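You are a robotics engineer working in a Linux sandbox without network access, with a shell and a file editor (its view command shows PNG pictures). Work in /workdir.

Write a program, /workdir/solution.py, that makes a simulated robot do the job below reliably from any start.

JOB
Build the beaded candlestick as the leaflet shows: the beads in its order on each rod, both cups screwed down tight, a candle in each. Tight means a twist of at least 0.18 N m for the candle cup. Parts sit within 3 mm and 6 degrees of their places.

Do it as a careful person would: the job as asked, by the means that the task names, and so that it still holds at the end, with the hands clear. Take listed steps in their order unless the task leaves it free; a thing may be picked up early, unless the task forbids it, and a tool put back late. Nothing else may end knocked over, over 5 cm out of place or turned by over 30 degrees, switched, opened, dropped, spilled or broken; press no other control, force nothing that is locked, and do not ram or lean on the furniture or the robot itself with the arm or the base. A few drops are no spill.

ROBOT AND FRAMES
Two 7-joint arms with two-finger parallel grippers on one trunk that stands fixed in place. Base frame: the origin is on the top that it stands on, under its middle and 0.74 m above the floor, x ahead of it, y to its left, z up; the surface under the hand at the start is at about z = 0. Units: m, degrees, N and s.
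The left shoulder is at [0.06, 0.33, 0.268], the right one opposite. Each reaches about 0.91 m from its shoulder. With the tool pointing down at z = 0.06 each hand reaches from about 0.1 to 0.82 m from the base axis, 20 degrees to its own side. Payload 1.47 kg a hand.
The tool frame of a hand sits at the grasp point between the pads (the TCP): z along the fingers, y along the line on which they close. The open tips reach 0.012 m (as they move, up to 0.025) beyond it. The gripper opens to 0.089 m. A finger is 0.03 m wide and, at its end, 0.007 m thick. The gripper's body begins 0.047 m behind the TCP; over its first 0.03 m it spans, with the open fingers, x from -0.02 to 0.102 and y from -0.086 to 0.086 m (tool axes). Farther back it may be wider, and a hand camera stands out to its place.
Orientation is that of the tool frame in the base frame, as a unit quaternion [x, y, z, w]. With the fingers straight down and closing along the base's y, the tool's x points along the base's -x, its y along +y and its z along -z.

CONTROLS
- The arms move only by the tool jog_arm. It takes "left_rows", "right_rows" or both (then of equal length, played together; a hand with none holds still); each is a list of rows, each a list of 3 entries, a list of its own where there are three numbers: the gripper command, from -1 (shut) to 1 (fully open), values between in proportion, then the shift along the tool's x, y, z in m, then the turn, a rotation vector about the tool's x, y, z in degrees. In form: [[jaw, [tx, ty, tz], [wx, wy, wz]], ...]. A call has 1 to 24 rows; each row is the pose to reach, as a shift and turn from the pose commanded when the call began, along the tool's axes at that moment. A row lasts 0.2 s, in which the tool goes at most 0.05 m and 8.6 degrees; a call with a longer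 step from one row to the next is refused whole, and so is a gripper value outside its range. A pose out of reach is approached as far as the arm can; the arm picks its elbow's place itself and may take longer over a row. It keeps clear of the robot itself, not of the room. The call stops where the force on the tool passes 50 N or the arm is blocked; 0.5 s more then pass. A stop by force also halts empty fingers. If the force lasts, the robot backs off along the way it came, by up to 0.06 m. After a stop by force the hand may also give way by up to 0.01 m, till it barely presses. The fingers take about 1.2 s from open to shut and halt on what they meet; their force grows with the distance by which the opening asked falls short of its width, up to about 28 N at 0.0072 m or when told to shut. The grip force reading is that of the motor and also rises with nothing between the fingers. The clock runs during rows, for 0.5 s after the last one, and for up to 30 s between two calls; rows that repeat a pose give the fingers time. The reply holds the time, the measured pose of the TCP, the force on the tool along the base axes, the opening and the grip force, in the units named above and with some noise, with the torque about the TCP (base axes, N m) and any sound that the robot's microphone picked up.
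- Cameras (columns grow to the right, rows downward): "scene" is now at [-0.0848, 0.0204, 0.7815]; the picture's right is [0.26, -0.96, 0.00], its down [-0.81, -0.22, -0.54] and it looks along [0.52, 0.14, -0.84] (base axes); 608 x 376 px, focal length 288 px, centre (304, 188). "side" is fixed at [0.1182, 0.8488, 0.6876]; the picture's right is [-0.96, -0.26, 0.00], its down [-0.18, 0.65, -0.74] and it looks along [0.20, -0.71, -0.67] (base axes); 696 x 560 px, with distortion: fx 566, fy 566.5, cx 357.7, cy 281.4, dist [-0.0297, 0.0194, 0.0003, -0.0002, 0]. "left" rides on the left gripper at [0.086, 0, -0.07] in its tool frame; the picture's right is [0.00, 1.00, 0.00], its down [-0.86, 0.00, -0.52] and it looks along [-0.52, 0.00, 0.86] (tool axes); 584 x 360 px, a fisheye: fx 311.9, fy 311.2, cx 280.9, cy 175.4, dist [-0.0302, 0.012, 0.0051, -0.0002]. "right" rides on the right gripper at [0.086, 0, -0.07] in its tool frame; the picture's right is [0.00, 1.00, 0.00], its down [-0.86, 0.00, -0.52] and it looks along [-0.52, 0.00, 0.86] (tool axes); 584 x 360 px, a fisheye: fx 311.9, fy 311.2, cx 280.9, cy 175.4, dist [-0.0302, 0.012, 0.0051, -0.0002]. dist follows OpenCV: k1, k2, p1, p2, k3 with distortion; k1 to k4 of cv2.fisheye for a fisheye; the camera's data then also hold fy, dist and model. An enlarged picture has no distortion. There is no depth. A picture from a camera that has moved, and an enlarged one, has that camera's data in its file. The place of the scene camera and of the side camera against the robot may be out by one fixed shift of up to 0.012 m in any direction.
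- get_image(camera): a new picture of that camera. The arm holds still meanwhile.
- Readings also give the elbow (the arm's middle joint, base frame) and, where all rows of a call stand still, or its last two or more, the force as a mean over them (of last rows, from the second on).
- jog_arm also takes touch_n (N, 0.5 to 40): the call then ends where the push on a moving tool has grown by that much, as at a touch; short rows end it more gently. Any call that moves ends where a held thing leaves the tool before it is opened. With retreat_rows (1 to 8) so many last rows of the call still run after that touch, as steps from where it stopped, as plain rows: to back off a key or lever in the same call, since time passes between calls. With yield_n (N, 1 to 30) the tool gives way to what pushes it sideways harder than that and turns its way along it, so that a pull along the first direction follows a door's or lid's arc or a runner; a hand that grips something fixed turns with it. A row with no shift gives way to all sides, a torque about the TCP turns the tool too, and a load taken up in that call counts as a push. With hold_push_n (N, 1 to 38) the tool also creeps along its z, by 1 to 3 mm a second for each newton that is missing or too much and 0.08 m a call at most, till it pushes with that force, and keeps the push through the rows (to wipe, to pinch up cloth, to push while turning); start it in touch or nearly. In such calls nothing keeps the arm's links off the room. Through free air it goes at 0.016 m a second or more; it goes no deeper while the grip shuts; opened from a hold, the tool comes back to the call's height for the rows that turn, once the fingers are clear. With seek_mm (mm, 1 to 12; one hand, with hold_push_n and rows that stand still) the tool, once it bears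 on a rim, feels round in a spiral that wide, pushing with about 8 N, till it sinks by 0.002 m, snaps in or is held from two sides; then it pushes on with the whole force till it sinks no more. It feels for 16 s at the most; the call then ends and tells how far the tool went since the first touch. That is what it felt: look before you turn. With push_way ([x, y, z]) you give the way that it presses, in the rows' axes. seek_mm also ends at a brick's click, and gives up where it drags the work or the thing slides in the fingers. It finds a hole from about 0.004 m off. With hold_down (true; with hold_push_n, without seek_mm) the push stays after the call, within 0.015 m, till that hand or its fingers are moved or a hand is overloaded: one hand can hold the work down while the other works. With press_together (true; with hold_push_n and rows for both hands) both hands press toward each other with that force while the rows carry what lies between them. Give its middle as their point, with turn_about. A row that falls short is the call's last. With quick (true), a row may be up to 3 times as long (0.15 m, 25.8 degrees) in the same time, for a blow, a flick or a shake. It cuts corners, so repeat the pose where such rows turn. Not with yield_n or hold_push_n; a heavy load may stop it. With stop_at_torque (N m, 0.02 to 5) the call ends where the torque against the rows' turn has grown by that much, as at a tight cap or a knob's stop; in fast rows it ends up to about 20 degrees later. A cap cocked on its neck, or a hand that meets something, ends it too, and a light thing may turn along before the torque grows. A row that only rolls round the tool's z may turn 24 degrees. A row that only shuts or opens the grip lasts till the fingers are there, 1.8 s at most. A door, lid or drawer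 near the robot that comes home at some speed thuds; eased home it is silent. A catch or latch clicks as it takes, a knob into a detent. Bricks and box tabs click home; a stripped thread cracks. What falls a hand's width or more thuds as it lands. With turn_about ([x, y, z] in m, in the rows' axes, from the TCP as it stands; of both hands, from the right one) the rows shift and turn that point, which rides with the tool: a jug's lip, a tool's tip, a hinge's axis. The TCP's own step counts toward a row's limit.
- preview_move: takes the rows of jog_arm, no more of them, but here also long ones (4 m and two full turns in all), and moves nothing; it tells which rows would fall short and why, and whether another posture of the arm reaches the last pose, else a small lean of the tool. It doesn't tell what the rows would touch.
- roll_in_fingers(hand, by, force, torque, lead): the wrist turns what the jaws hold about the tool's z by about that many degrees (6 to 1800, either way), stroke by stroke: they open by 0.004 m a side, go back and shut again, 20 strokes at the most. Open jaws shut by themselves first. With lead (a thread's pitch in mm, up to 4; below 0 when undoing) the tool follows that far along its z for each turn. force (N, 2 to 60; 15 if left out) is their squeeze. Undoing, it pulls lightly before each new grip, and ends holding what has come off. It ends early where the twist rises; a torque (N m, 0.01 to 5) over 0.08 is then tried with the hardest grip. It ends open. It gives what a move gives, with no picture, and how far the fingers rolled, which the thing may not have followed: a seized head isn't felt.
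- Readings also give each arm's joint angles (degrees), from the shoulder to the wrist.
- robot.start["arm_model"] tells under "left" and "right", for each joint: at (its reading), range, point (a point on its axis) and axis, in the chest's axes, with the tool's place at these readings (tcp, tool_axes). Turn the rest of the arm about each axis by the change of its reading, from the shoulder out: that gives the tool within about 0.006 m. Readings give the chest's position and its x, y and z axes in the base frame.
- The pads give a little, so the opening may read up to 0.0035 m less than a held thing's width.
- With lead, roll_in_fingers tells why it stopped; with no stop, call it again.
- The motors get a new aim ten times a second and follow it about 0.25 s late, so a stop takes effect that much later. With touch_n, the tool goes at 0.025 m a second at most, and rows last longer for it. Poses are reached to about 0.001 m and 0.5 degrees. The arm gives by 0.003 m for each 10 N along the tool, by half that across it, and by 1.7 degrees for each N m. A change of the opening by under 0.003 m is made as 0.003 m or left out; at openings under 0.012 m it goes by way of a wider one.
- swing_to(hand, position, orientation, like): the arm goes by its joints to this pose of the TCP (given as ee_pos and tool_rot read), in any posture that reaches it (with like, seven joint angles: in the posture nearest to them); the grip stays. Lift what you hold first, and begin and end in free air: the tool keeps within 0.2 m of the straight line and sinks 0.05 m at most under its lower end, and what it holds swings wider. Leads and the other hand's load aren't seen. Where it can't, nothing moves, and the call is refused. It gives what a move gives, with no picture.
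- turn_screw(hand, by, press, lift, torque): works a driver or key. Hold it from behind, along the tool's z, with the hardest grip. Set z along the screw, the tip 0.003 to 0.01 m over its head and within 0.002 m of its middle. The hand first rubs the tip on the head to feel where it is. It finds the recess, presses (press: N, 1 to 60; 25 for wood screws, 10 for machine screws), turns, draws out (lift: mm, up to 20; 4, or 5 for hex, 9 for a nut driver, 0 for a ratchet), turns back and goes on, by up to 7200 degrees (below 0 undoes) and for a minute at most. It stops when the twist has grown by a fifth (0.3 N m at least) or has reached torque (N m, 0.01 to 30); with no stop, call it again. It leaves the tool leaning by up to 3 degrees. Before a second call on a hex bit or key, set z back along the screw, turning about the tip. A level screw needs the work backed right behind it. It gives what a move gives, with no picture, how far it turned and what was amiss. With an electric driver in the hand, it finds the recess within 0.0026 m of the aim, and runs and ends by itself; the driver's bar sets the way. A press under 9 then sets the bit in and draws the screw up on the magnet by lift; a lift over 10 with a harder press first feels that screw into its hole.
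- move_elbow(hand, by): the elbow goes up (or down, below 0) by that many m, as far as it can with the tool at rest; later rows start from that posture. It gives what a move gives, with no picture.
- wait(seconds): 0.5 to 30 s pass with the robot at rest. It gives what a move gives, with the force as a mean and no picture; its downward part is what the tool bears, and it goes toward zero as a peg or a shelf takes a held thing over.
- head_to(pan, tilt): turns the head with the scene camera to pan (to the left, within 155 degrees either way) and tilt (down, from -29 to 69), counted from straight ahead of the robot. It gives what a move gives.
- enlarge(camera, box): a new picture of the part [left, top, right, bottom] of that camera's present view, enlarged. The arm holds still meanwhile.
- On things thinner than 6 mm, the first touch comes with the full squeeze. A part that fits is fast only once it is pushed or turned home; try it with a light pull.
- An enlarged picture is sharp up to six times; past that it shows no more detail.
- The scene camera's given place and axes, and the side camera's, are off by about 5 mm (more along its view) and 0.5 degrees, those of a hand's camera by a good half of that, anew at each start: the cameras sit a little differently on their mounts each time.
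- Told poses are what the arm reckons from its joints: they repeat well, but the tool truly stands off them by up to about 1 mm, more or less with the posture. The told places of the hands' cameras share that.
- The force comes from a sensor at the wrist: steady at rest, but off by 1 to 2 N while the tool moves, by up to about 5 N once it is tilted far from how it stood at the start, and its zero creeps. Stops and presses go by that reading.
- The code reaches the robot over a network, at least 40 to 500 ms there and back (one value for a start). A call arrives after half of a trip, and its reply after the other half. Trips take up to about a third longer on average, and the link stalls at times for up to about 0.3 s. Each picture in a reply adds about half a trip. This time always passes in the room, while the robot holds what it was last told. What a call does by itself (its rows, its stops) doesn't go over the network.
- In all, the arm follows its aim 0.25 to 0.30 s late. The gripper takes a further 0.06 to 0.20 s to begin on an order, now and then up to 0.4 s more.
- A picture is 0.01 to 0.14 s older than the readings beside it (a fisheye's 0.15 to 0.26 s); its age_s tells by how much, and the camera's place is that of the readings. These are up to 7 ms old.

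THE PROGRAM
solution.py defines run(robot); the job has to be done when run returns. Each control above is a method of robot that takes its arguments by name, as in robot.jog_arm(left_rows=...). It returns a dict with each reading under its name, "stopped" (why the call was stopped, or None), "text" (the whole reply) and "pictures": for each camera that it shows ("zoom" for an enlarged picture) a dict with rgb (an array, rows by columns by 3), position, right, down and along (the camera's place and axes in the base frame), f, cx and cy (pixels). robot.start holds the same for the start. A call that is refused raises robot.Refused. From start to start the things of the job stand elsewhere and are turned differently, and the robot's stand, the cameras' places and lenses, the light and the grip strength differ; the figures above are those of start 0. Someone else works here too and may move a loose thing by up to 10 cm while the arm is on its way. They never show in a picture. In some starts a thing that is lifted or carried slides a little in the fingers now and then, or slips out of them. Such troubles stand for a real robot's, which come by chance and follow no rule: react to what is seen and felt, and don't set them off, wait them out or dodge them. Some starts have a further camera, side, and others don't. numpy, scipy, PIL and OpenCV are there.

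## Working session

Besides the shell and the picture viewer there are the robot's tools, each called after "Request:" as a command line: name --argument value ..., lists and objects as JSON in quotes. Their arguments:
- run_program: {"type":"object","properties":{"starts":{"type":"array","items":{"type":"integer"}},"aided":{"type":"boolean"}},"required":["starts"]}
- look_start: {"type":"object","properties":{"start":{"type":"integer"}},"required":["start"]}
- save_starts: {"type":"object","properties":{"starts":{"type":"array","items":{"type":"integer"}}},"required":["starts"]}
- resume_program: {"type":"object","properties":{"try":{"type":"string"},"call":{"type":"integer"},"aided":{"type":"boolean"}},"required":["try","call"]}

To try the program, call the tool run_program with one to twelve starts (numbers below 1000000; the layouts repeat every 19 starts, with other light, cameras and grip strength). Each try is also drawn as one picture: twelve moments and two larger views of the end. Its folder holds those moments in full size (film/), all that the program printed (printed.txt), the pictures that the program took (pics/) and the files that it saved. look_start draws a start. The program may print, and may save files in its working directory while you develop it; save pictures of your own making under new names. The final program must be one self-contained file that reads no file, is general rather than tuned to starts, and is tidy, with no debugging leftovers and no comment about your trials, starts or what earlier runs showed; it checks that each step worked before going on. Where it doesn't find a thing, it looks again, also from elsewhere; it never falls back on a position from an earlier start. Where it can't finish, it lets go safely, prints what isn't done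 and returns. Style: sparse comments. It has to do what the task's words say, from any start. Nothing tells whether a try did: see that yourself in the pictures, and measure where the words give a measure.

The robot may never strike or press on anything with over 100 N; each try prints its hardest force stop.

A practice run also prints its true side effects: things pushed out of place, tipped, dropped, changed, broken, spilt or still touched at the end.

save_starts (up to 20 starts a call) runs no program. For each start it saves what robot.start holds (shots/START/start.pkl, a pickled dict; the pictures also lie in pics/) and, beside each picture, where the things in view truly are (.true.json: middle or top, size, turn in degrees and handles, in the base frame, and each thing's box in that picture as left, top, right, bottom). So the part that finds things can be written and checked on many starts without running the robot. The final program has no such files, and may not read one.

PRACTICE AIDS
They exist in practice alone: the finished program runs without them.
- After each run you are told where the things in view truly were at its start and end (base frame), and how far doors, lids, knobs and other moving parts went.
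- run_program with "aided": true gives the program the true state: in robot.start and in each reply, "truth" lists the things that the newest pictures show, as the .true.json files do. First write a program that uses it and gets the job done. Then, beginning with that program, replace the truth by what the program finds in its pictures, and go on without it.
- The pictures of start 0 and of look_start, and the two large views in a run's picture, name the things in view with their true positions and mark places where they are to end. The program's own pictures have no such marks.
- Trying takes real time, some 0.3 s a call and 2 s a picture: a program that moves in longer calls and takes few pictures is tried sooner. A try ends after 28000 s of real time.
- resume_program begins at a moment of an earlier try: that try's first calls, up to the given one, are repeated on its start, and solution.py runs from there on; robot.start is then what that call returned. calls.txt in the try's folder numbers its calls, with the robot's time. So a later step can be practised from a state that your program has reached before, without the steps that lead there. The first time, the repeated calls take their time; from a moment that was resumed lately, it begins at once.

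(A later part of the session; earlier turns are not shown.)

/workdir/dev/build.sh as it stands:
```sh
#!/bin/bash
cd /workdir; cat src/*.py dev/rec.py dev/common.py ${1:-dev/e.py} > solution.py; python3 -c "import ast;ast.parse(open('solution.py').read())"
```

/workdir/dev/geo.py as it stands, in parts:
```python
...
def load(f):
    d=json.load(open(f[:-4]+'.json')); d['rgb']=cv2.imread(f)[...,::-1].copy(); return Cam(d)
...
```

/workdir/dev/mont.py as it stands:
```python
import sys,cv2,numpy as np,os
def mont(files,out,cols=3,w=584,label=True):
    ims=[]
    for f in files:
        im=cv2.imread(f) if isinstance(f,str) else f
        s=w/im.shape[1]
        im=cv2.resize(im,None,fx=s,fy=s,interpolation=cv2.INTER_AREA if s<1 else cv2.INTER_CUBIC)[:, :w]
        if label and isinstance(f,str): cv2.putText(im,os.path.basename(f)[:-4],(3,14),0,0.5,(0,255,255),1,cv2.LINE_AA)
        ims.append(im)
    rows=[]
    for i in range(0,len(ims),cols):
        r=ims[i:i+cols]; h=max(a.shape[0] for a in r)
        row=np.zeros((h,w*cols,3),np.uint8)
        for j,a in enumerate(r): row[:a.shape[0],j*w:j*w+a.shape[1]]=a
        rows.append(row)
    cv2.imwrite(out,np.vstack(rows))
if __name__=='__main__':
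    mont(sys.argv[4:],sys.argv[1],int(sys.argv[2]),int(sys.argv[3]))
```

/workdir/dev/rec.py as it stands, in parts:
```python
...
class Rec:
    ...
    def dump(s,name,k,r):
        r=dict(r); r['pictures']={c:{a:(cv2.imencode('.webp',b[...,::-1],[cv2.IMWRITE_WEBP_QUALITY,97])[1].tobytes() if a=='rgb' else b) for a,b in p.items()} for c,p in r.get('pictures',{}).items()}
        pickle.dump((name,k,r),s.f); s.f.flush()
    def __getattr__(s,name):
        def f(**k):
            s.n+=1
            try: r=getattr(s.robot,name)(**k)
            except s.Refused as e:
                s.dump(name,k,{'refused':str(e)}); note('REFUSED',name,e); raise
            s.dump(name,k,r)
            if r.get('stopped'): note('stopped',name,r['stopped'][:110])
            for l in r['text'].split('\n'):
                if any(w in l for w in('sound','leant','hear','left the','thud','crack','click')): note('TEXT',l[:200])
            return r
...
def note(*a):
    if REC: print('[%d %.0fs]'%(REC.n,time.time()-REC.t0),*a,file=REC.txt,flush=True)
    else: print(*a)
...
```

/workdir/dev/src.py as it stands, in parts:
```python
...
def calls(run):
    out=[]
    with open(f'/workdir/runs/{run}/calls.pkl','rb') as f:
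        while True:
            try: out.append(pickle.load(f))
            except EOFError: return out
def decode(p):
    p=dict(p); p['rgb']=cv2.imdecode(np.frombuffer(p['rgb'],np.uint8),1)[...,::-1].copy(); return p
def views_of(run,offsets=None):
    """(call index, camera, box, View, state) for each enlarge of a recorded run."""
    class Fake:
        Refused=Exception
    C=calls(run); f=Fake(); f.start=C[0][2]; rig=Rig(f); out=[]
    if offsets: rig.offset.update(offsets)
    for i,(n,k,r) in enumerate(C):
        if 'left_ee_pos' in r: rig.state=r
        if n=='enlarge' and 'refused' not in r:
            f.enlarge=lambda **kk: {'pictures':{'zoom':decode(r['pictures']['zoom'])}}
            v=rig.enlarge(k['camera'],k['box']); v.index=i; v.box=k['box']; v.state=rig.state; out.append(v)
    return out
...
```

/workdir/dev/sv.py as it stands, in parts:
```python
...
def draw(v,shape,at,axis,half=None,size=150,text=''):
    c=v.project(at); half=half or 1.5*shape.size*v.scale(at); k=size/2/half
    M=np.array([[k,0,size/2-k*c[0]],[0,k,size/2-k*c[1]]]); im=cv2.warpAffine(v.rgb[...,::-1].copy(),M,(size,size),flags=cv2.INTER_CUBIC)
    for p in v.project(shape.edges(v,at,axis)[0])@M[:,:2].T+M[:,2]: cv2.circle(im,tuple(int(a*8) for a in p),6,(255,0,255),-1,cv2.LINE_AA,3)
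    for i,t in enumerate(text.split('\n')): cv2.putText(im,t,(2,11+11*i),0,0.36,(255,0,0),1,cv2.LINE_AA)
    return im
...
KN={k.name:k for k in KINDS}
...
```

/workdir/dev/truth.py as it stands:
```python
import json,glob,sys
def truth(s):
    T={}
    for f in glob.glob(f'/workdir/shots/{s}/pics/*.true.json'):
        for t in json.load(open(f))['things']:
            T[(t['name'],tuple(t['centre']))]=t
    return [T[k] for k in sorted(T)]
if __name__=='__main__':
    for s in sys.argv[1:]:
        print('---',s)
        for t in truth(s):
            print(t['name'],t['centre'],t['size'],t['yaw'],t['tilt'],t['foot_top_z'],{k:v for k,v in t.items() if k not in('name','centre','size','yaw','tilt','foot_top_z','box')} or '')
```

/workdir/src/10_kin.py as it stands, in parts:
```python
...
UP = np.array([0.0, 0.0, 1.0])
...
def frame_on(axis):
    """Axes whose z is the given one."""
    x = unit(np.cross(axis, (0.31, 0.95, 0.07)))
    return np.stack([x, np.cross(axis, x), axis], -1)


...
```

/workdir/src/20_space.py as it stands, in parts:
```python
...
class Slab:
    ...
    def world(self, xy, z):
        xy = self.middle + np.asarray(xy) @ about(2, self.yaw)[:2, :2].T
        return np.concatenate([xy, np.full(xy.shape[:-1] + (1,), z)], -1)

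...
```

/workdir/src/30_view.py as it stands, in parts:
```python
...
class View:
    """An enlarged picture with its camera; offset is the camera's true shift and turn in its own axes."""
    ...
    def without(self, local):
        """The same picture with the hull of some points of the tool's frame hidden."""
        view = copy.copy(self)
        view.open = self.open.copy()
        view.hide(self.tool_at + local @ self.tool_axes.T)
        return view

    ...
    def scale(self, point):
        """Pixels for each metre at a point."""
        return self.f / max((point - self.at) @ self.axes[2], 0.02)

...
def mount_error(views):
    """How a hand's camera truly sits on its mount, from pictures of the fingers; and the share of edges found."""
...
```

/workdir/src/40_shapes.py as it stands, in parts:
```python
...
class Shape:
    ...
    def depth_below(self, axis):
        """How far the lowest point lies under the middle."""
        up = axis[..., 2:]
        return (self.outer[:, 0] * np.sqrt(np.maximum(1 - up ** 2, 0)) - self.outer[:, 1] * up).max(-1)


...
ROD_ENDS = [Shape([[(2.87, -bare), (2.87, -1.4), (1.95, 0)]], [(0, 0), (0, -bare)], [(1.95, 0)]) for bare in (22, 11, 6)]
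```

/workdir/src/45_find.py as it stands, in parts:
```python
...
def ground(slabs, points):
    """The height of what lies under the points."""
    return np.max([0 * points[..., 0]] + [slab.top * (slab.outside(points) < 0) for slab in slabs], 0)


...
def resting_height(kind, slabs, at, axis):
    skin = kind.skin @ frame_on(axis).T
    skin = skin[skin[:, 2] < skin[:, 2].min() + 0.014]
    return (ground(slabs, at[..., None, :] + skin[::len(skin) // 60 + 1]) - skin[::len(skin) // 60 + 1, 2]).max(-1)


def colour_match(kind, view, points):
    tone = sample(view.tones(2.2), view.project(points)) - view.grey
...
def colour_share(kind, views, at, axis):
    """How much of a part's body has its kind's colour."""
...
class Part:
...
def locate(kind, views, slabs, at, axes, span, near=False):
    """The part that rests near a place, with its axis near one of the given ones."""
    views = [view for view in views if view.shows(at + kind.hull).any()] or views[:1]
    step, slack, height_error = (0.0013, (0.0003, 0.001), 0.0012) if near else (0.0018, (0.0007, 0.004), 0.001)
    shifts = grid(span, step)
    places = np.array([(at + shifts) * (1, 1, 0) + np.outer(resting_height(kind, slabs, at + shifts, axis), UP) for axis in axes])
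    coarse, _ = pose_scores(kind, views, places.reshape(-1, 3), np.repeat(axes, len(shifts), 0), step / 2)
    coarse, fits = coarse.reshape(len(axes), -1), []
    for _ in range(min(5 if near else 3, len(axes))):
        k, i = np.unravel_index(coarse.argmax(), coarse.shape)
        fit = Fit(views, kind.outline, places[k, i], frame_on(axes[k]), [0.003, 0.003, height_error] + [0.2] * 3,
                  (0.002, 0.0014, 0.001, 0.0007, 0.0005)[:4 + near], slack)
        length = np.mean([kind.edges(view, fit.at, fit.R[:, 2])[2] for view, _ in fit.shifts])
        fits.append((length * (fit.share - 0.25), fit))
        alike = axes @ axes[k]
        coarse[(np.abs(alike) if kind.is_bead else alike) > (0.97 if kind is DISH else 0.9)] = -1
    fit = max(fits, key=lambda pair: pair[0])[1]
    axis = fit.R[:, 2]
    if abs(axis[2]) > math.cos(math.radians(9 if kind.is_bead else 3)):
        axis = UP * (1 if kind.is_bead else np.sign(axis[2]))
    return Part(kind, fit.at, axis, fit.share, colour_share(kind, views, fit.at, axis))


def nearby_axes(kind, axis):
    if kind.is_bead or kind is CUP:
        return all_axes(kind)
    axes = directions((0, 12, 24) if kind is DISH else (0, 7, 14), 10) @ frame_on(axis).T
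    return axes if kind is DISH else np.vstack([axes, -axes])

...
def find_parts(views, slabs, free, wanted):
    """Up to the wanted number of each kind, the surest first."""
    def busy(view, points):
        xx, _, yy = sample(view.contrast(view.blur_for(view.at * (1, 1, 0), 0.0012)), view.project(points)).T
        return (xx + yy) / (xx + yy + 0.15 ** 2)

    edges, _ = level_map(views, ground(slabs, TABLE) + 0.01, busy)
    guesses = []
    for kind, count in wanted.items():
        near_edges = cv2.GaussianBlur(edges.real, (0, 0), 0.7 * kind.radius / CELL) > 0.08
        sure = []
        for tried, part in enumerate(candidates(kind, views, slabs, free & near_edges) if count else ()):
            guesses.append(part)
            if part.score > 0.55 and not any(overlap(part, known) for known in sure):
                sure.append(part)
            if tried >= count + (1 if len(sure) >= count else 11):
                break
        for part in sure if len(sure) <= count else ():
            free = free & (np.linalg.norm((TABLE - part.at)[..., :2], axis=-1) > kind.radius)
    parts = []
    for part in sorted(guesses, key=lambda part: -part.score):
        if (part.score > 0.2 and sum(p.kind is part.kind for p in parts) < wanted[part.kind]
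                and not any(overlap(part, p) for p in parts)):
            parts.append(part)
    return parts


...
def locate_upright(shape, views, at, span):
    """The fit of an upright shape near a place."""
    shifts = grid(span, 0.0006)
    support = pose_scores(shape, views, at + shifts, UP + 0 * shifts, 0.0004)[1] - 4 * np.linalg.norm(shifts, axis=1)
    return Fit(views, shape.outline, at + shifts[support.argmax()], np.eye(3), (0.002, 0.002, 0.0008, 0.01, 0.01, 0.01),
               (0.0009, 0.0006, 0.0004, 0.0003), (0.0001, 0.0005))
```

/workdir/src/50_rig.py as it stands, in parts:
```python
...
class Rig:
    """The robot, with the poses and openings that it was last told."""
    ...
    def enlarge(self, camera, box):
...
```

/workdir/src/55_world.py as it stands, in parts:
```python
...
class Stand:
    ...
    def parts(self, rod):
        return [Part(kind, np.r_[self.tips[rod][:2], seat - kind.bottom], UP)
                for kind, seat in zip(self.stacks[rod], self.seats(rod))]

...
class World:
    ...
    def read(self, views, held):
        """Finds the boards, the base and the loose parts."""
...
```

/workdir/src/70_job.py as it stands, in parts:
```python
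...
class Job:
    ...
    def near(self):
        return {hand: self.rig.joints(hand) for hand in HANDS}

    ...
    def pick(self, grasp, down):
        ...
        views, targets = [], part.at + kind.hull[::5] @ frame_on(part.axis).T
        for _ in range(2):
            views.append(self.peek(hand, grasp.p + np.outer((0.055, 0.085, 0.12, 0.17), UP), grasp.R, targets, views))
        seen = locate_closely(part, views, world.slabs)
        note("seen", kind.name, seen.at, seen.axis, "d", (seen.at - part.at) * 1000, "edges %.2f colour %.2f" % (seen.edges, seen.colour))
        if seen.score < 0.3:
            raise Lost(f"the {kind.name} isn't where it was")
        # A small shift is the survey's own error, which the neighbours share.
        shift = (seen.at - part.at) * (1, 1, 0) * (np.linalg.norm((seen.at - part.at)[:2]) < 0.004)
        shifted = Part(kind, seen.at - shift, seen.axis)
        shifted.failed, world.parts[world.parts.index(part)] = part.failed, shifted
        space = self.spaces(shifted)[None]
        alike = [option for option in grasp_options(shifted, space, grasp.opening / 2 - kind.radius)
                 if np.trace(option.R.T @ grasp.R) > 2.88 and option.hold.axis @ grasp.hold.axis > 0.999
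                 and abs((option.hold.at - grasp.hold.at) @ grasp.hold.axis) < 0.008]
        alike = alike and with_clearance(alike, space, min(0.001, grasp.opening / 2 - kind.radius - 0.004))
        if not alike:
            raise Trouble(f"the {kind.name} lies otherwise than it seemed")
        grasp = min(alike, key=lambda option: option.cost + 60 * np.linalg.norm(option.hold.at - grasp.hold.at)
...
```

```bash
cd /workdir && python3 - <<'E'
s=open('src/45_find.py').read()
s=s.replace('''    return Part(kind, fit.at, axis, fit.share, colour_share(kind, views, fit.at, axis))
''','''    return Part(kind, fit.at, axis, fit.share, colour_share(kind, views, fit.at, axis))


def settled(part, slabs, at):
    """The part at a place, but at its resting height where that is near."""
    rest = resting_height(part.kind, slabs, at, part.axis)
    return Part(part.kind, np.r_[at[:2], rest if abs(rest - at[2]) < 0.003 else at[2]], part.axis, part.edges, part.colour)
''')
s=s.replace("            parts.append(part)\n    return parts","            parts.append(settled(part, slabs, part.at))\n    return parts")
s=s.replace('''    skin = kind.skin @ frame_on(axis).T
    skin = skin[skin[:, 2] < skin[:, 2].min() + 0.014]
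    return (ground(slabs, at[..., None, :] + skin[::len(skin) // 60 + 1]) - skin[::len(skin) // 60 + 1, 2]).max(-1)
''','''    skin = kind.skin @ frame_on(axis).T
    skin = skin[skin[:, 2] < skin[:, 2].min() + 0.014]
    lowest = skin[skin[:, 2].argmin()] * (1, 1, 0) - kind.depth_below(axis) * UP
    skin = np.vstack([lowest, skin[::len(skin) // 60 + 1]])
    return (ground(slabs, at[..., None, :] + skin) - skin[:, 2]).max(-1)
''')
open('src/45_find.py','w').write(s)
s=open('src/70_job.py').read()
old=s[s.index("        shift = (seen.at - part.at) * (1, 1, 0)"):s.index("        shifted.failed, world")]
new='''        close = np.linalg.norm((seen.at - part.at)[:2]) < 0.004
        shifted = settled(seen, world.slabs, np.r_[(part if close else seen).at[:2], seen.at[2]])
        shift = np.clip(seen.at - shifted.at, (-1, -1, -0.001), (1, 1, 0.0003))
'''
s=s.replace(old,new)
open('src/70_job.py','w').write(s)
E
cat > dev/common.py <<'E'
_run=run
def run(robot):
    global REC
    REC=Rec(robot)
    try: _run(REC)
    except Exception:
        note(traceback.format_exc()); print(traceback.format_exc()[-600:])
    note('END t',REC.last_t); print('calls',REC.n,'t',REC.last_t,'real %.0f'%(time.time()-REC.t0))
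E
python3 - <<'E'
s=open('/workdir/dev/rec.py').read()
s=s.replace("            s.dump(name,k,r)\n","            s.dump(name,k,r); s.last_t=r.get('t',s.last_t)\n").replace("s.n=0;","s.n=0; s.last_t=0;")
open('/workdir/dev/rec.py','w').write(s)
E
echo "" > dev/e.py; dev/build.sh
```

```text
(no output)
```

Request:
run_program --starts '[0]'

```text
start 0: the program ran to its end; ended at 1410 s after 734 calls; force stops 0; side effects: none; picture: runs/018_start0/film.png
truly, at the start (base frame, m): candlestick base middle [0.345, 0.081, 0.086], turned -11.0 degrees; spacer bead middle [0.335, 0.394, 0.015], turned -90.0 degrees; round bead middle [0.31, -0.084, 0.021], turned 176.0 degrees; disc bead middle [0.282, 0.374, 0.006], turned -123.0 degrees; barrel bead middle [0.308, -0.03, 0.023], turned -108.0 degrees; disc bead middle [0.47, 0.341, 0.015], turned 117.0 degrees; round bead middle [0.438, -0.062, 0.021], turned 83.0 degrees; small bead middle [0.455, 0.28, 0.019], turned -90.0 degrees; spacer bead middle [0.418, -0.193, 0.015], turned -84.0 degrees; drip dish middle [0.324, 0.508, 0.014], turned -54.0 degrees; beeswax candle middle [0.471, 0.442, 0.047], turned -79.0 degrees; spacer bead middle [0.324, 0.32, 0.015], turned 2.0 degrees; barrel bead middle [0.367, -0.11, 0.023], turned 93.0 degrees; disc bead middle [0.437, 0.396, 0.015], turned 20.0 degrees; small bead middle [0.352, 0.218, 0.01], turned 21.0 degrees; round bead middle [0.428, 0.182, 0.012], turned 80.0 degrees
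truly, at the end (base frame, m): candlestick base middle [0.336, 0.08, 0.086], turned -12.0 degrees; spacer bead middle [0.286, 0.09, 0.023], turned -162.0 degrees; round bead middle [0.31, -0.084, 0.021], turned 176.0 degrees; disc bead middle [0.282, 0.374, 0.006], turned -123.0 degrees; barrel bead middle [0.308, -0.03, 0.023], turned -108.0 degrees; disc bead middle [0.47, 0.341, 0.015], turned 117.0 degrees; round bead middle [0.161, 0.1, 0.012], turned -114.0 degrees; small bead middle [0.455, 0.28, 0.019], turned -90.0 degrees; spacer bead middle [0.414, 0.152, 0.006], turned -136.0 degrees; drip dish middle [0.324, 0.508, 0.014], turned -54.0 degrees; beeswax candle middle [0.471, 0.442, 0.047], turned -79.0 degrees; spacer bead middle [0.324, 0.32, 0.015], turned 2.0 degrees; barrel bead middle [0.367, -0.11, 0.023], turned 93.0 degrees; disc bead middle [0.437, 0.396, 0.015], turned 20.0 degrees; small bead middle [0.352, 0.218, 0.01], turned 21.0 degrees; round bead middle [0.221, 0.219, 0.012], turned 154.0 degrees
trouble: the spacer bead lies otherwise than it seemed
trouble: the spacer bead has turned in the fingers
trouble: the spacer bead has turned in the fingers
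trouble: the spacer bead has turned in the fingers
trouble: the spacer bead didn't stay on
trouble: the spacer bead lies otherwise than it seemed
trouble: the spacer bead didn't go on
trouble: the spacer bead didn't go on
trouble: the round bead lies otherwise than it seemed
trouble: no clear line for the hand
trouble: no clear line for the hand
trouble: the rod isn't where it was
trouble: the rod isn't where it was
trouble: the rod isn't where it was
trouble: the rod isn't where it was
trouble: the rod isn't where it was
trouble: the rod isn't where it was
trouble: the rod isn't where it was
Stopped: the rod isn't where it was
tall rod: not done: round bead, disc bead, barrel bead, disc bead, round bead, small bead, spacer bead, dish, cup, candle
short rod: not done: barrel bead, disc bead, small bead, round bead, spacer bead, dish, cup, candle
calls 734 t 1409.7 real 973
```

```bash
cd /workdir; cut -c1-210 runs/018_start0/log.txt | head -90
```

```text
[56 54s] grasp spacer bead left at [ 0.3499 -0.0685  0.0171] [0.0196 0.3201 0.9472] cost 1.89 z [ 0.0222  0.3625 -0.9317] True
[63 64s] seen spacer bead [ 0.3492 -0.0679  0.0155] [0. 0. 1.] d [-0.6834  0.6833 -1.6016] edges 0.80 colour 0.90
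[63 64s] TROUBLE the spacer bead lies otherwise than it seemed
[64 66s] grasp spacer bead left at [0.3329 0.3954 0.015 ] [0. 0. 1.] cost 1.59 z [ 0.  0. -1.] True
[71 72s] seen spacer bead [0.3341 0.3946 0.0145] [0. 0. 1.] d [ 1.1388 -0.7337 -0.5202] edges 0.69 colour 0.93
[73 74s] down [ 0.3456 -0.0474  0.4217] [0.2 0.3 0. ] hold [0.     0.     0.0196] [ 0.  0. -1.]
[74 75s] grip 0.0185 [0.  0.4 0. ]
[78 81s] aim hold [ 0.9643 -0.0156 18.4403] [ 0.0451 -0.0049 -0.999 ] 0.60 mouth [0.2947 0.0918 0.172 ] [-0.6496 -0.1892  0.0426] 0.63
[80 83s] aim hold [ 1.1808 -0.0063 18.2448] [ 0.0478 -0.0048 -0.9988] 0.67 mouth [0.2946 0.0919 0.1723] [-0.7714 -0.0112  0.3279] 0.48
[84 86s] enter None [ 0.299  -0.0051  8.1   ] [ 0.5 -0.3  0. ]
[85 87s] lower None [ 0.399  -0.0051 67.8   ] [ 0.3 -0.4 -0.2] fall 0.088
[86 88s] TEXT heard: thud
[89 90s] confirm [-0.4288  0.196  -0.1127] 0.54 0.89
[89 90s] grasp spacer bead left at [ 0.4192 -0.191   0.015 ] [0. 0. 1.] cost 1.59 z [ 0.  0. -1.] True
[95 96s] seen spacer bead [ 0.4167 -0.1909  0.016 ] [0. 0. 1.] d [-2.4211  0.1444  1.0001] edges 0.69 colour 0.88
[97 98s] down [0.1512 0.3033 0.2015] [ 0.1  0.2 -0.2] hold [0.     0.     0.0196] [ 0.  0. -1.]
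[98 99s] grip 0.0185 [0.1 0.3 0.1]
[102 104s] aim hold [ 1.4849  0.4347 18.5217] [-0.2763  0.001  -0.9611] 0.37 mouth [0.3929 0.0731 0.1356] [-0.6355  0.134  -0.4341] 0.59
[104 107s] aim hold [ 1.5414  0.1027 18.1879] [-0.3139 -0.0084 -0.9494] 0.38 mouth [0.3929 0.0728 0.1361] [-0.6063 -0.1806  0.146 ] 0.65
[104 107s] TROUBLE the spacer bead has turned in the fingers
[109 110s] aim hold [ 2.3159 -0.0292 18.6856] [-0.066   0.0066 -0.9978] 0.46 mouth [0.3941 0.0742 0.1354] [ 1.151   1.3867 -0.6473] 0.73
[111 112s] aim hold [ 2.0732  0.0045 18.9615] [-0.0322 -0.002  -0.9995] 0.50 mouth [0.3936 0.0735 0.1361] [0.6434 0.6634 0.1295] 0.49
[111 112s] TROUBLE the spacer bead has turned in the fingers
[116 116s] aim hold [ 1.6609 -0.0438 17.9945] [-0.3407 -0.013  -0.9401] 0.38 mouth [0.393  0.0735 0.1357] [-0.5483  0.0135 -0.3047] 0.55
[118 119s] aim hold [ 1.484  -0.0209 18.0683] [-0.3517  0.0001 -0.9361] 0.44 mouth [0.393  0.0733 0.1357] [-0.5463 -0.2101 -0.3429] 0.63
[118 119s] TROUBLE the spacer bead has turned in the fingers
[159 183s] aim hold [ 2.1104  0.0048 18.8791] [-0.0506 -0.0117 -0.9987] 0.48 mouth [0.3942 0.0735 0.1354] [-0.2971  0.368  -0.5545] 0.72
[161 186s] aim hold [ 7.1098  0.1624 13.1166] [-0.307  -0.0218 -0.9515] 0.34 mouth [0.3945 0.0736 0.1351] [ 0.0079  0.4927 -0.9151] 0.73
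[165 189s] enter None [ 0.923  -0.6352  8.151 ] [-1.7 -0.1 -1.9]
[166 190s] lower None [ 1.723  -0.5352 64.251 ] [-2.2 -0.1 -1.3] fall 0.054
[170 193s] confirm [-0.1205  0.1623  0.067 ] 0.10 0.28
[172 195s] confirm [0.1398 0.2386 0.139 ] 0.09 0.28
[208 243s] TROUBLE the spacer bead didn't stay on
[208 243s] grasp spacer bead left at [0.3202 0.3218 0.0171] [-0.3133 -0.0609  0.9477] cost 0.86 z [-0.0237 -0.0046 -0.9997] True
[214 253s] seen spacer bead [0.3228 0.3216 0.015 ] [0. 0. 1.] d [ 2.6605 -0.1351 -2.1585] edges 0.76 colour 0.93
[214 253s] TROUBLE the spacer bead lies otherwise than it seemed
[215 255s] grasp spacer bead left at [0.4839 0.1914 0.006 ] [0. 0. 1.] cost 1.59 z [ 0.  0. -1.] True
[221 261s] seen spacer bead [0.484  0.1916 0.0064] [0. 0. 1.] d [0.0637 0.13   0.3799] edges 0.75 colour 0.95
[223 263s] down [0.0134 0.0421 0.3015] [ 0.  -0.1  0.3] hold [0.     0.     0.0196] [ 0.  0. -1.]
[224 263s] grip 0.0179 [ 0.1 -0.1  0.3]
[228 270s] aim hold [ 3.4555  0.2054 15.8792] [-0.1731 -0.008  -0.9849] 0.40 mouth [0.3896 0.0712 0.1361] [-1.3527 -0.4166  0.068 ] 0.55
[230 273s] aim hold [ 3.24    0.1229 16.1372] [-0.1603 -0.0344 -0.9865] 0.45 mouth [0.3897 0.0711 0.1353] [-1.2678 -0.516  -0.6989] 0.57
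[232 275s] stopped jog_arm stopped in row 3 (left hand): the force on the tool changed by as much as was asked; the commanded pose now li
[234 276s] stopped jog_arm stopped in row 3 (left hand): the force on the tool changed by as much as was asked; the commanded pose now li
[234 276s] enter stopped in row 3 (left hand): the force on the tool changed by as much as was asked; the commanded pose now lies on the row's line, as far along as the tool got [-0.0715  0.387  -4.7572] [ 0.8 
[236 277s] stopped jog_arm stopped in row 4 (left hand): the force on the tool changed by as much as was asked; the commanded pose now li
[236 277s] enter stopped in row 4 (left hand): the force on the tool changed by as much as was asked; the commanded pose now lies on the row's line, as far along as the tool got [-1.1376 -1.6693 -4.953 ] [ 1.  
[238 278s] stopped jog_arm stopped in row 3 (left hand): the force on the tool changed by as much as was asked; the commanded pose now li
[238 278s] enter stopped in row 3 (left hand): the force on the tool changed by as much as was asked; the commanded pose now lies on the row's line, as far along as the tool got [-0.2969 -0.0814 -4.9608] [ 0.6 
[239 278s] TROUBLE the spacer bead didn't go on
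[279 343s] aim hold [ 2.9424  0.1695 16.024 ] [-0.1785 -0.0544 -0.9824] 0.42 mouth [0.3898 0.0714 0.1354] [-1.367  -0.2467 -0.553 ] 0.69
[281 346s] aim hold [ 1.5309  0.0328 17.6361] [-0.1112 -0.0142 -0.9937] 0.47 mouth [0.3898 0.0712 0.1353] [-1.3995 -0.3933 -0.6605] 0.66
[285 348s] stopped jog_arm stopped in row 3 (left hand): the force on the tool changed by as much as was asked; the commanded pose now li
[285 348s] enter stopped in row 3 (left hand): the force on the tool changed by as much as was asked; the commanded pose now lies on the row's line, as far along as the tool got [-0.2184 -0.2162 -2.8679] [-0.3 
[287 350s] stopped jog_arm stopped in row 4 (left hand): the force on the tool changed by as much as was asked; the commanded pose now li
[287 350s] enter stopped in row 4 (left hand): the force on the tool changed by as much as was asked; the commanded pose now lies on the row's line, as far along as the tool got [ 0.6134  0.9306 -2.8629] [-0.7 
[289 351s] stopped jog_arm stopped in row 3 (left hand): the force on the tool changed by as much as was asked; the commanded pose now li
[289 351s] enter stopped in row 3 (left hand): the force on the tool changed by as much as was asked; the commanded pose now lies on the row's line, as far along as the tool got [ 0.8134 -0.1694 -2.9629] [ 0.1 
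[290 352s] TROUBLE the spacer bead didn't go on
[294 355s] aim hold [ 5.4196  0.5233 13.3107] [-0.2574 -0.0474 -0.9651] 0.39 mouth [0.3898 0.0714 0.1356] [-0.0414  0.2198 -0.379 ] 0.60
[296 358s] aim hold [ 5.5805  0.5453 13.0818] [-0.2683 -0.084  -0.9597] 0.46 mouth [0.39   0.0716 0.1351] [ 0.2194  0.329  -0.9081] 0.57
[300 363s] enter None [ 1.6175 -0.4996  8.1903] [-2.2  0.3 -1.6]
[301 364s] lower None [ 1.5175 -0.3996 63.9903] [-2.6  0.3 -1.7] fall 0.054
[305 368s] confirm [-0.1594  0.3105  0.0878] 0.08 0.31
[307 370s] confirm [-0.2505  0.2578  0.1112] 0.09 0.35
[343 423s] grasp round bead left at [ 0.3107 -0.081   0.0228] [-0.0648 -0.9458  0.3181] cost 0.04 z [ 0.025   0.3649 -0.9307] True
[350 434s] seen round bead [ 0.3088 -0.0818  0.0218] [0. 0. 1.] d [-1.9591 -0.7566 -0.973 ] edges 0.80 colour 0.91
[350 434s] TROUBLE the round bead lies otherwise than it seemed
[351 436s] grasp round bead left at [ 0.4385 -0.0589  0.021 ] [0. 0. 1.] cost 0.45 z [ 0.6124  0.6124 -0.5   ] True
[358 442s] seen round bead [ 0.437  -0.0599  0.0222] [0. 0. 1.] d [-1.5012 -1.0339  1.1997] edges 0.75 colour 0.91
[360 445s] down [ 0.1721  0.4215 -0.0755] [-0.6  0.4  0.5] hold [-0.008   0.      0.0159] [ 0.866  0.    -0.5  ]
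[361 446s] grip 0.0265 [-0.5  0.3  1.2]
[366 453s] aim hold [-11.4885   0.0968  18.7289] [ 0.8545  0.0131 -0.5192] 0.42 mouth [0.2865 0.0919 0.1725] [ 0.6826 -0.1169  0.4689] 0.53
[368 455s] aim hold [-10.9938   0.0438  18.1543] [ 0.8555  0.0129 -0.5176] 0.48 mouth [0.2865 0.0919 0.173 ] [ 0.6057 -0.114   1.0051] 0.67
[368 455s] TROUBLE no clear line for the hand
[372 458s] aim hold [-11.212   -0.0104  18.5006] [ 0.855   0.0135 -0.5185] 0.50 mouth [0.2869 0.0918 0.1724] [ 0.4193 -0.0603  0.3971] 0.55
[374 460s] aim hold [-10.9963   0.0605  18.1646] [ 0.8559  0.0082 -0.517 ] 0.47 mouth [0.2868 0.0919 0.1723] [ 0.306  -0.0211  0.3109] 0.67
[374 460s] TROUBLE no clear line for the hand
[414 520s] aim hold [-11.1651   0.0999  18.1204] [ 0.8558  0.0126 -0.5171] 0.40 mouth [0.2877 0.0922 0.172 ] [-0.2641 -0.1888 -0.0096] 0.07
[414 520s] TROUBLE the rod isn't where it was
[453 581s] aim hold [-11.344   -0.0182  18.3017] [ 0.8531  0.0206 -0.5213] 0.41 mouth [0.2865 0.0916 0.172 ] [ 0.1159 -0.3622 -0.0431] 0.27
[453 581s] TROUBLE the rod isn't where it was
[497 636s] grasp round bead left at [0.1615 0.1023 0.012 ] [0. 0. 1.] cost 0.42 z [-0.75  -0.433 -0.5  ] True
[503 645s] seen round bead [0.1606 0.1011 0.0133] [0. 0. 1.] d [-0.8942 -1.2682  1.3014] edges 0.78 colour 0.93
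[505 647s] down [0.0789 0.1581 0.0245] [0.  0.5 0.6] hold [-0.008   0.      0.0159] [ 0.866  0.    -0.5  ]
[506 648s] grip 0.0265 [0.1 0.6 0.9]
[511 654s] aim hold [-6.7973 -0.0515 15.3591] [ 0.8564  0.0007 -0.5163] 0.55 mouth [0.2884 0.0917 0.172 ] [-0.1383 -0.3855  0.0086] 0.13
[511 654s] TROUBLE the rod isn't where it was
[551 714s] aim hold [-6.8134 -0.0644 15.2082] [ 0.8576  0.0021 -0.5143] 0.57 mouth [0.286  0.0919 0.1721] [-0.0188 -0.1215  0.0862] 0.25
[551 714s] TROUBLE the rod isn't where it was
```

```bash
cd /workdir && cat > dev/show.py <<'E'
import sys; sys.path.insert(0,'/workdir/dev')
from src import *
run=sys.argv[1]; C=calls(run); ims=[]
ids=[int(a) for a in sys.argv[2:]]
for i in ids:
    while C[i][0]!='enlarge': i-=1
    im=decode(C[i][2]['pictures']['zoom'])['rgb'][...,::-1].copy(); s=400/max(im.shape[:2]); im=cv2.resize(im,None,fx=s,fy=s,interpolation=cv2.INTER_AREA)
    im=np.pad(im,((0,400-im.shape[0]),(0,400-im.shape[1]),(0,0))); cv2.putText(im,'%d %s'%(i,C[i][1]['box']),(3,14),0,0.45,(0,255,255),1,cv2.LINE_AA); ims.append(im)
mont(ims,'/workdir/view/a.png',4,400)
E
python3 dev/show.py 018_start0 78 80 102 104 109 161 170 228 281 366 414 511
```

```text
(no output)
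```

View /workdir/view/a.png

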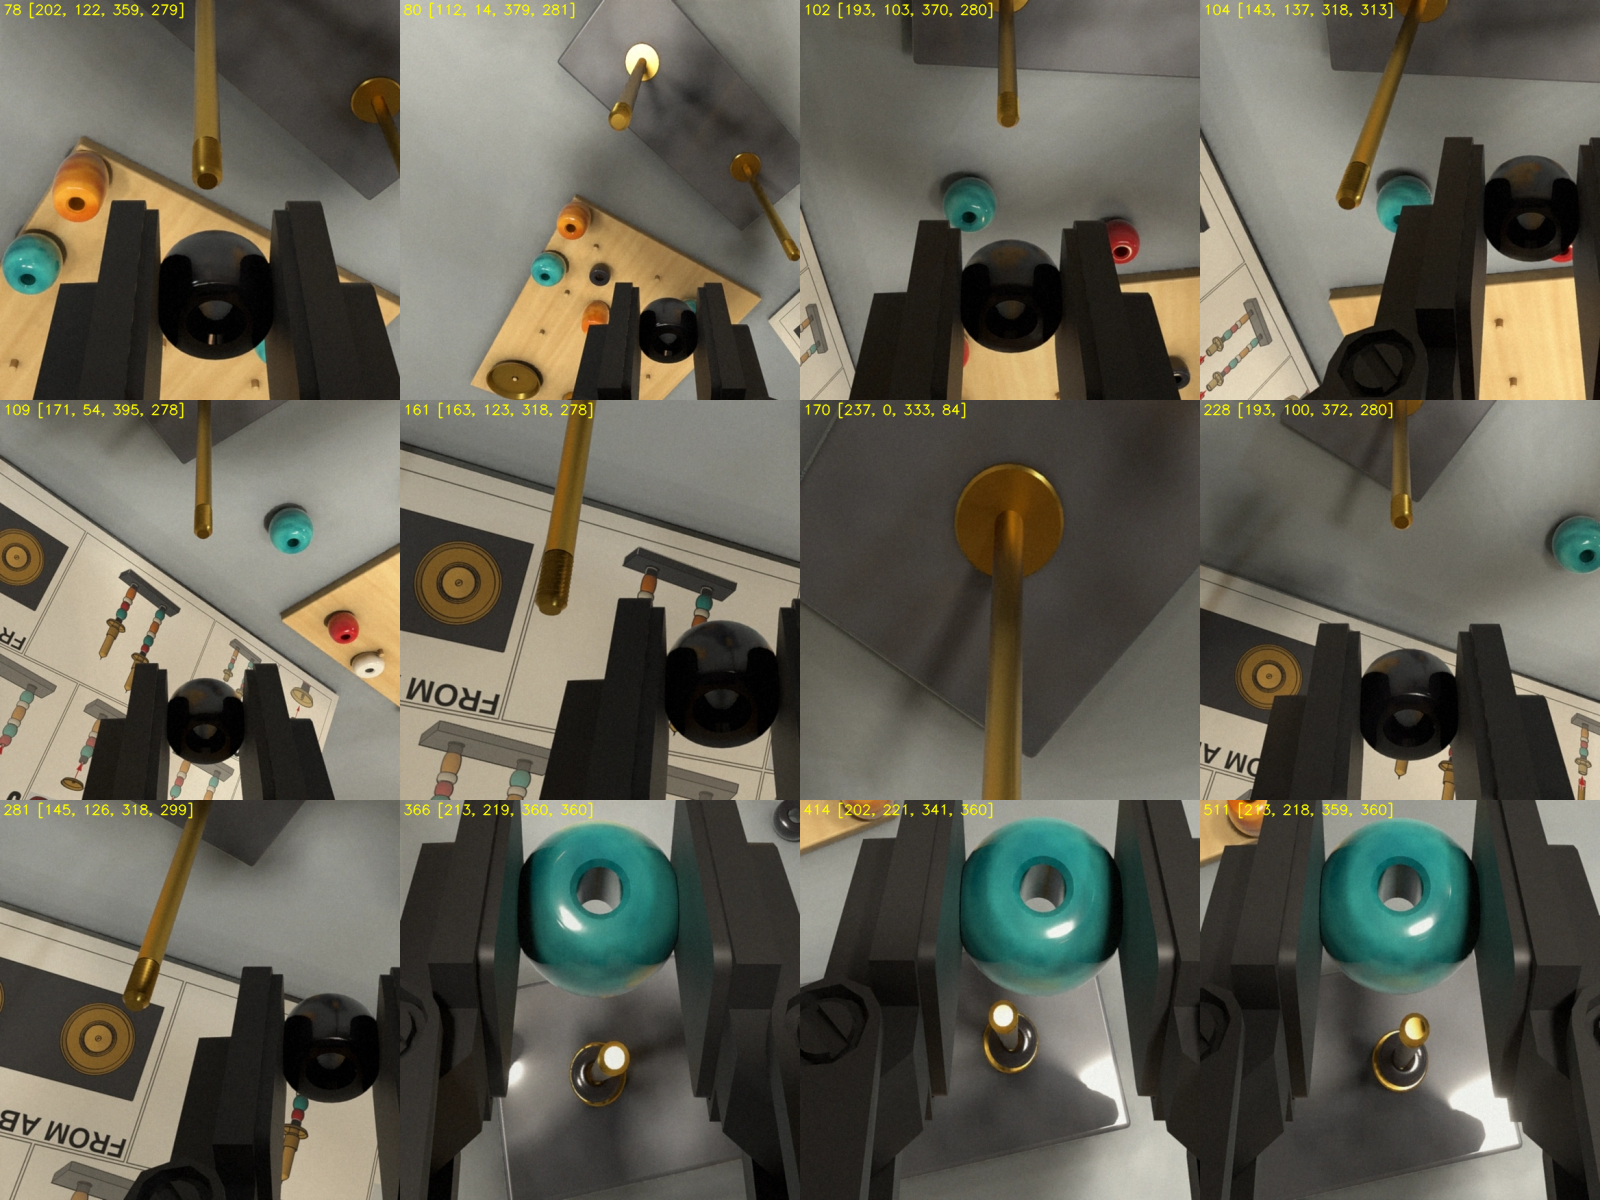

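```bash
cd /workdir && cat > dev/common.py <<'E'
_run=run
_enl=Rig.enlarge
def _enlarge(self,camera,box):
    v=_enl(self,camera,box); v.index=REC.n; v.offset=self.offset[camera]; v.hidden=None; return v
Rig.enlarge=_enlarge
_wo=View.without
def _without(self,local):
    v=_wo(self,local); v.hidden=local; return v
View.without=_without
CAP=open('cap.pkl','wb')
def _enc(a):
    if isinstance(a,View): return ('View',a.index,a.offset,a.grey,a.hidden)
    if isinstance(a,Kind): return ('Kind',a.name)
    if isinstance(a,Shape): return ('Rod',ROD_ENDS.index(a))
    if isinstance(a,(Part,Hold,Slab,Room)): return (type(a).__name__,{k:_enc(b) for k,b in a.__dict__.items() if k not in('balls','failed')})
    if isinstance(a,list): return [_enc(b) for b in a]
    return a
def _cap(name):
    f=globals()[name]
    def g(*a,**k):
        pickle.dump((name,REC.n,_enc(list(a)),k),CAP); CAP.flush(); return f(*a,**k)
    globals()[name]=g
for _n in('locate_closely','locate_held','locate_upright'): _cap(_n)
_read=World.read
def _wread(self,views,held):
    pickle.dump(('read',REC.n,_enc([self.room,views,held,[list(s) for s in self.stand.stacks],list(self.stand.tight)]),{}),CAP)
    _read(self,views,held)
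    pickle.dump(('world',REC.n,_enc([self.room,self.boards,list(self.stand.tips),self.parts]),{}),CAP); CAP.flush()
    note('survey tips',self.stand.tips,len(self.parts),'weak',[(p.kind.name,p.at.round(3).tolist(),round(float(p.score),2)) for p in self.parts if p.score<0.4])
World.read=_wread
def run(robot):
    global REC
    REC=Rec(robot)
    try: _run(REC)
    except Exception:
        note(traceback.format_exc()); print(traceback.format_exc()[-600:])
    note('END t',REC.last_t); print('calls',REC.n,'t',REC.last_t,'real %.0f'%(time.time()-REC.t0))
E
sed -i "s/note('stopped',name,r\['stopped'\]\[:110\])/note('stopped',name,r['stopped'][:75])/" dev/rec.py
cat > dev/cap.py <<'E'
from sv import *
import os
class Cap:
    """Replays captured perception inputs of a run."""
    def __init__(s,run):
        s.run=run; s.C=calls(run); s.items=[]
        with open(f'/workdir/runs/{run}/cap.pkl','rb') as f:
            while True:
                try: s.items.append(pickle.load(f))
                except EOFError: break
    def view(s,i,offset=np.zeros(6),grey=None,hidden=None):
        class Fake: Refused=Exception
        f=Fake(); f.start=next(c[2] for c in s.C[i::-1] if 'left_ee_pos' in c[2]); rig=Rig(f); n,k,r=s.C[i]
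        f.enlarge=lambda **kk:{'pictures':{'zoom':decode(r['pictures']['zoom'])}}
        rig.offset[k['camera']]=offset; v=rig.enlarge(k['camera'],k['box']); v.index=i
        if grey is not None: v.grey=grey
        return v if hidden is None else v.without(hidden)
    def dec(s,a):
        if isinstance(a,list): return [s.dec(b) for b in a]
        if isinstance(a,tuple) and a and isinstance(a[0],str):
            if a[0]=='View': return s.view(*a[1:])
            if a[0]=='Kind': return KN[a[1]]
            if a[0]=='Rod': return ROD_ENDS[a[1]]
            d={k:s.dec(b) for k,b in a[1].items()}
            if a[0]=='Part':
                p=Part(d['kind'],d['at'],d['axis']); p.__dict__.update(d); return p
            o=globals()[a[0]].__new__(globals()[a[0]]); o.__dict__.update(d); return o
        return a
    def get(s,name,ns=None):
        for n,i,a,k in s.items:
            if n==name and (ns is None or i in ns): yield i,s.dec(a),k
def shade(v):
    v=copy.copy(v); v.rgb=np.where(v.open[...,None]>0,v.rgb,v.rgb//2+np.uint8([0,0,90])); return v
E
python3 - <<'E'
import sys; sys.path.insert(0,'dev')
from cap import *
class C2(Cap):
    def __init__(s,run): s.C=calls(run)
c=C2('018_start0'); ids=[i for i,x in enumerate(c.C) if x[0]=='enlarge' and x[1]['camera']=='left'][:3]
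off,sh=mount_error([c.view(i) for i in ids]); print(ids,off*1000,sh)
ims=[]
for i in(366,414,511,551):
    v=c.view(i,off); at=np.array([0.2865,0.0918,0.172]); f=locate_upright(ROD_ENDS[0],[v],at,0.009); print(f.at,f.share)
    ims.append(draw(shade(v),ROD_ENDS[0],f.at,UP,size=400,half=0.02*v.scale(at)))
mont(ims,'view/a.png',4,400)
E
```

```text
[12, 13, 15] [-2.3899  1.8757  5.0952 -4.7309  1.2593 -2.8991] 0.9089088023792614
[0.2865 0.0919 0.1725] 0.5018855945484059
[0.2865 0.0917 0.1721] 0.2152082211262471
[0.2867 0.0916 0.172 ] 0.22222160648655248
[0.2864 0.0916 0.1721] 0.21731374070451065
```

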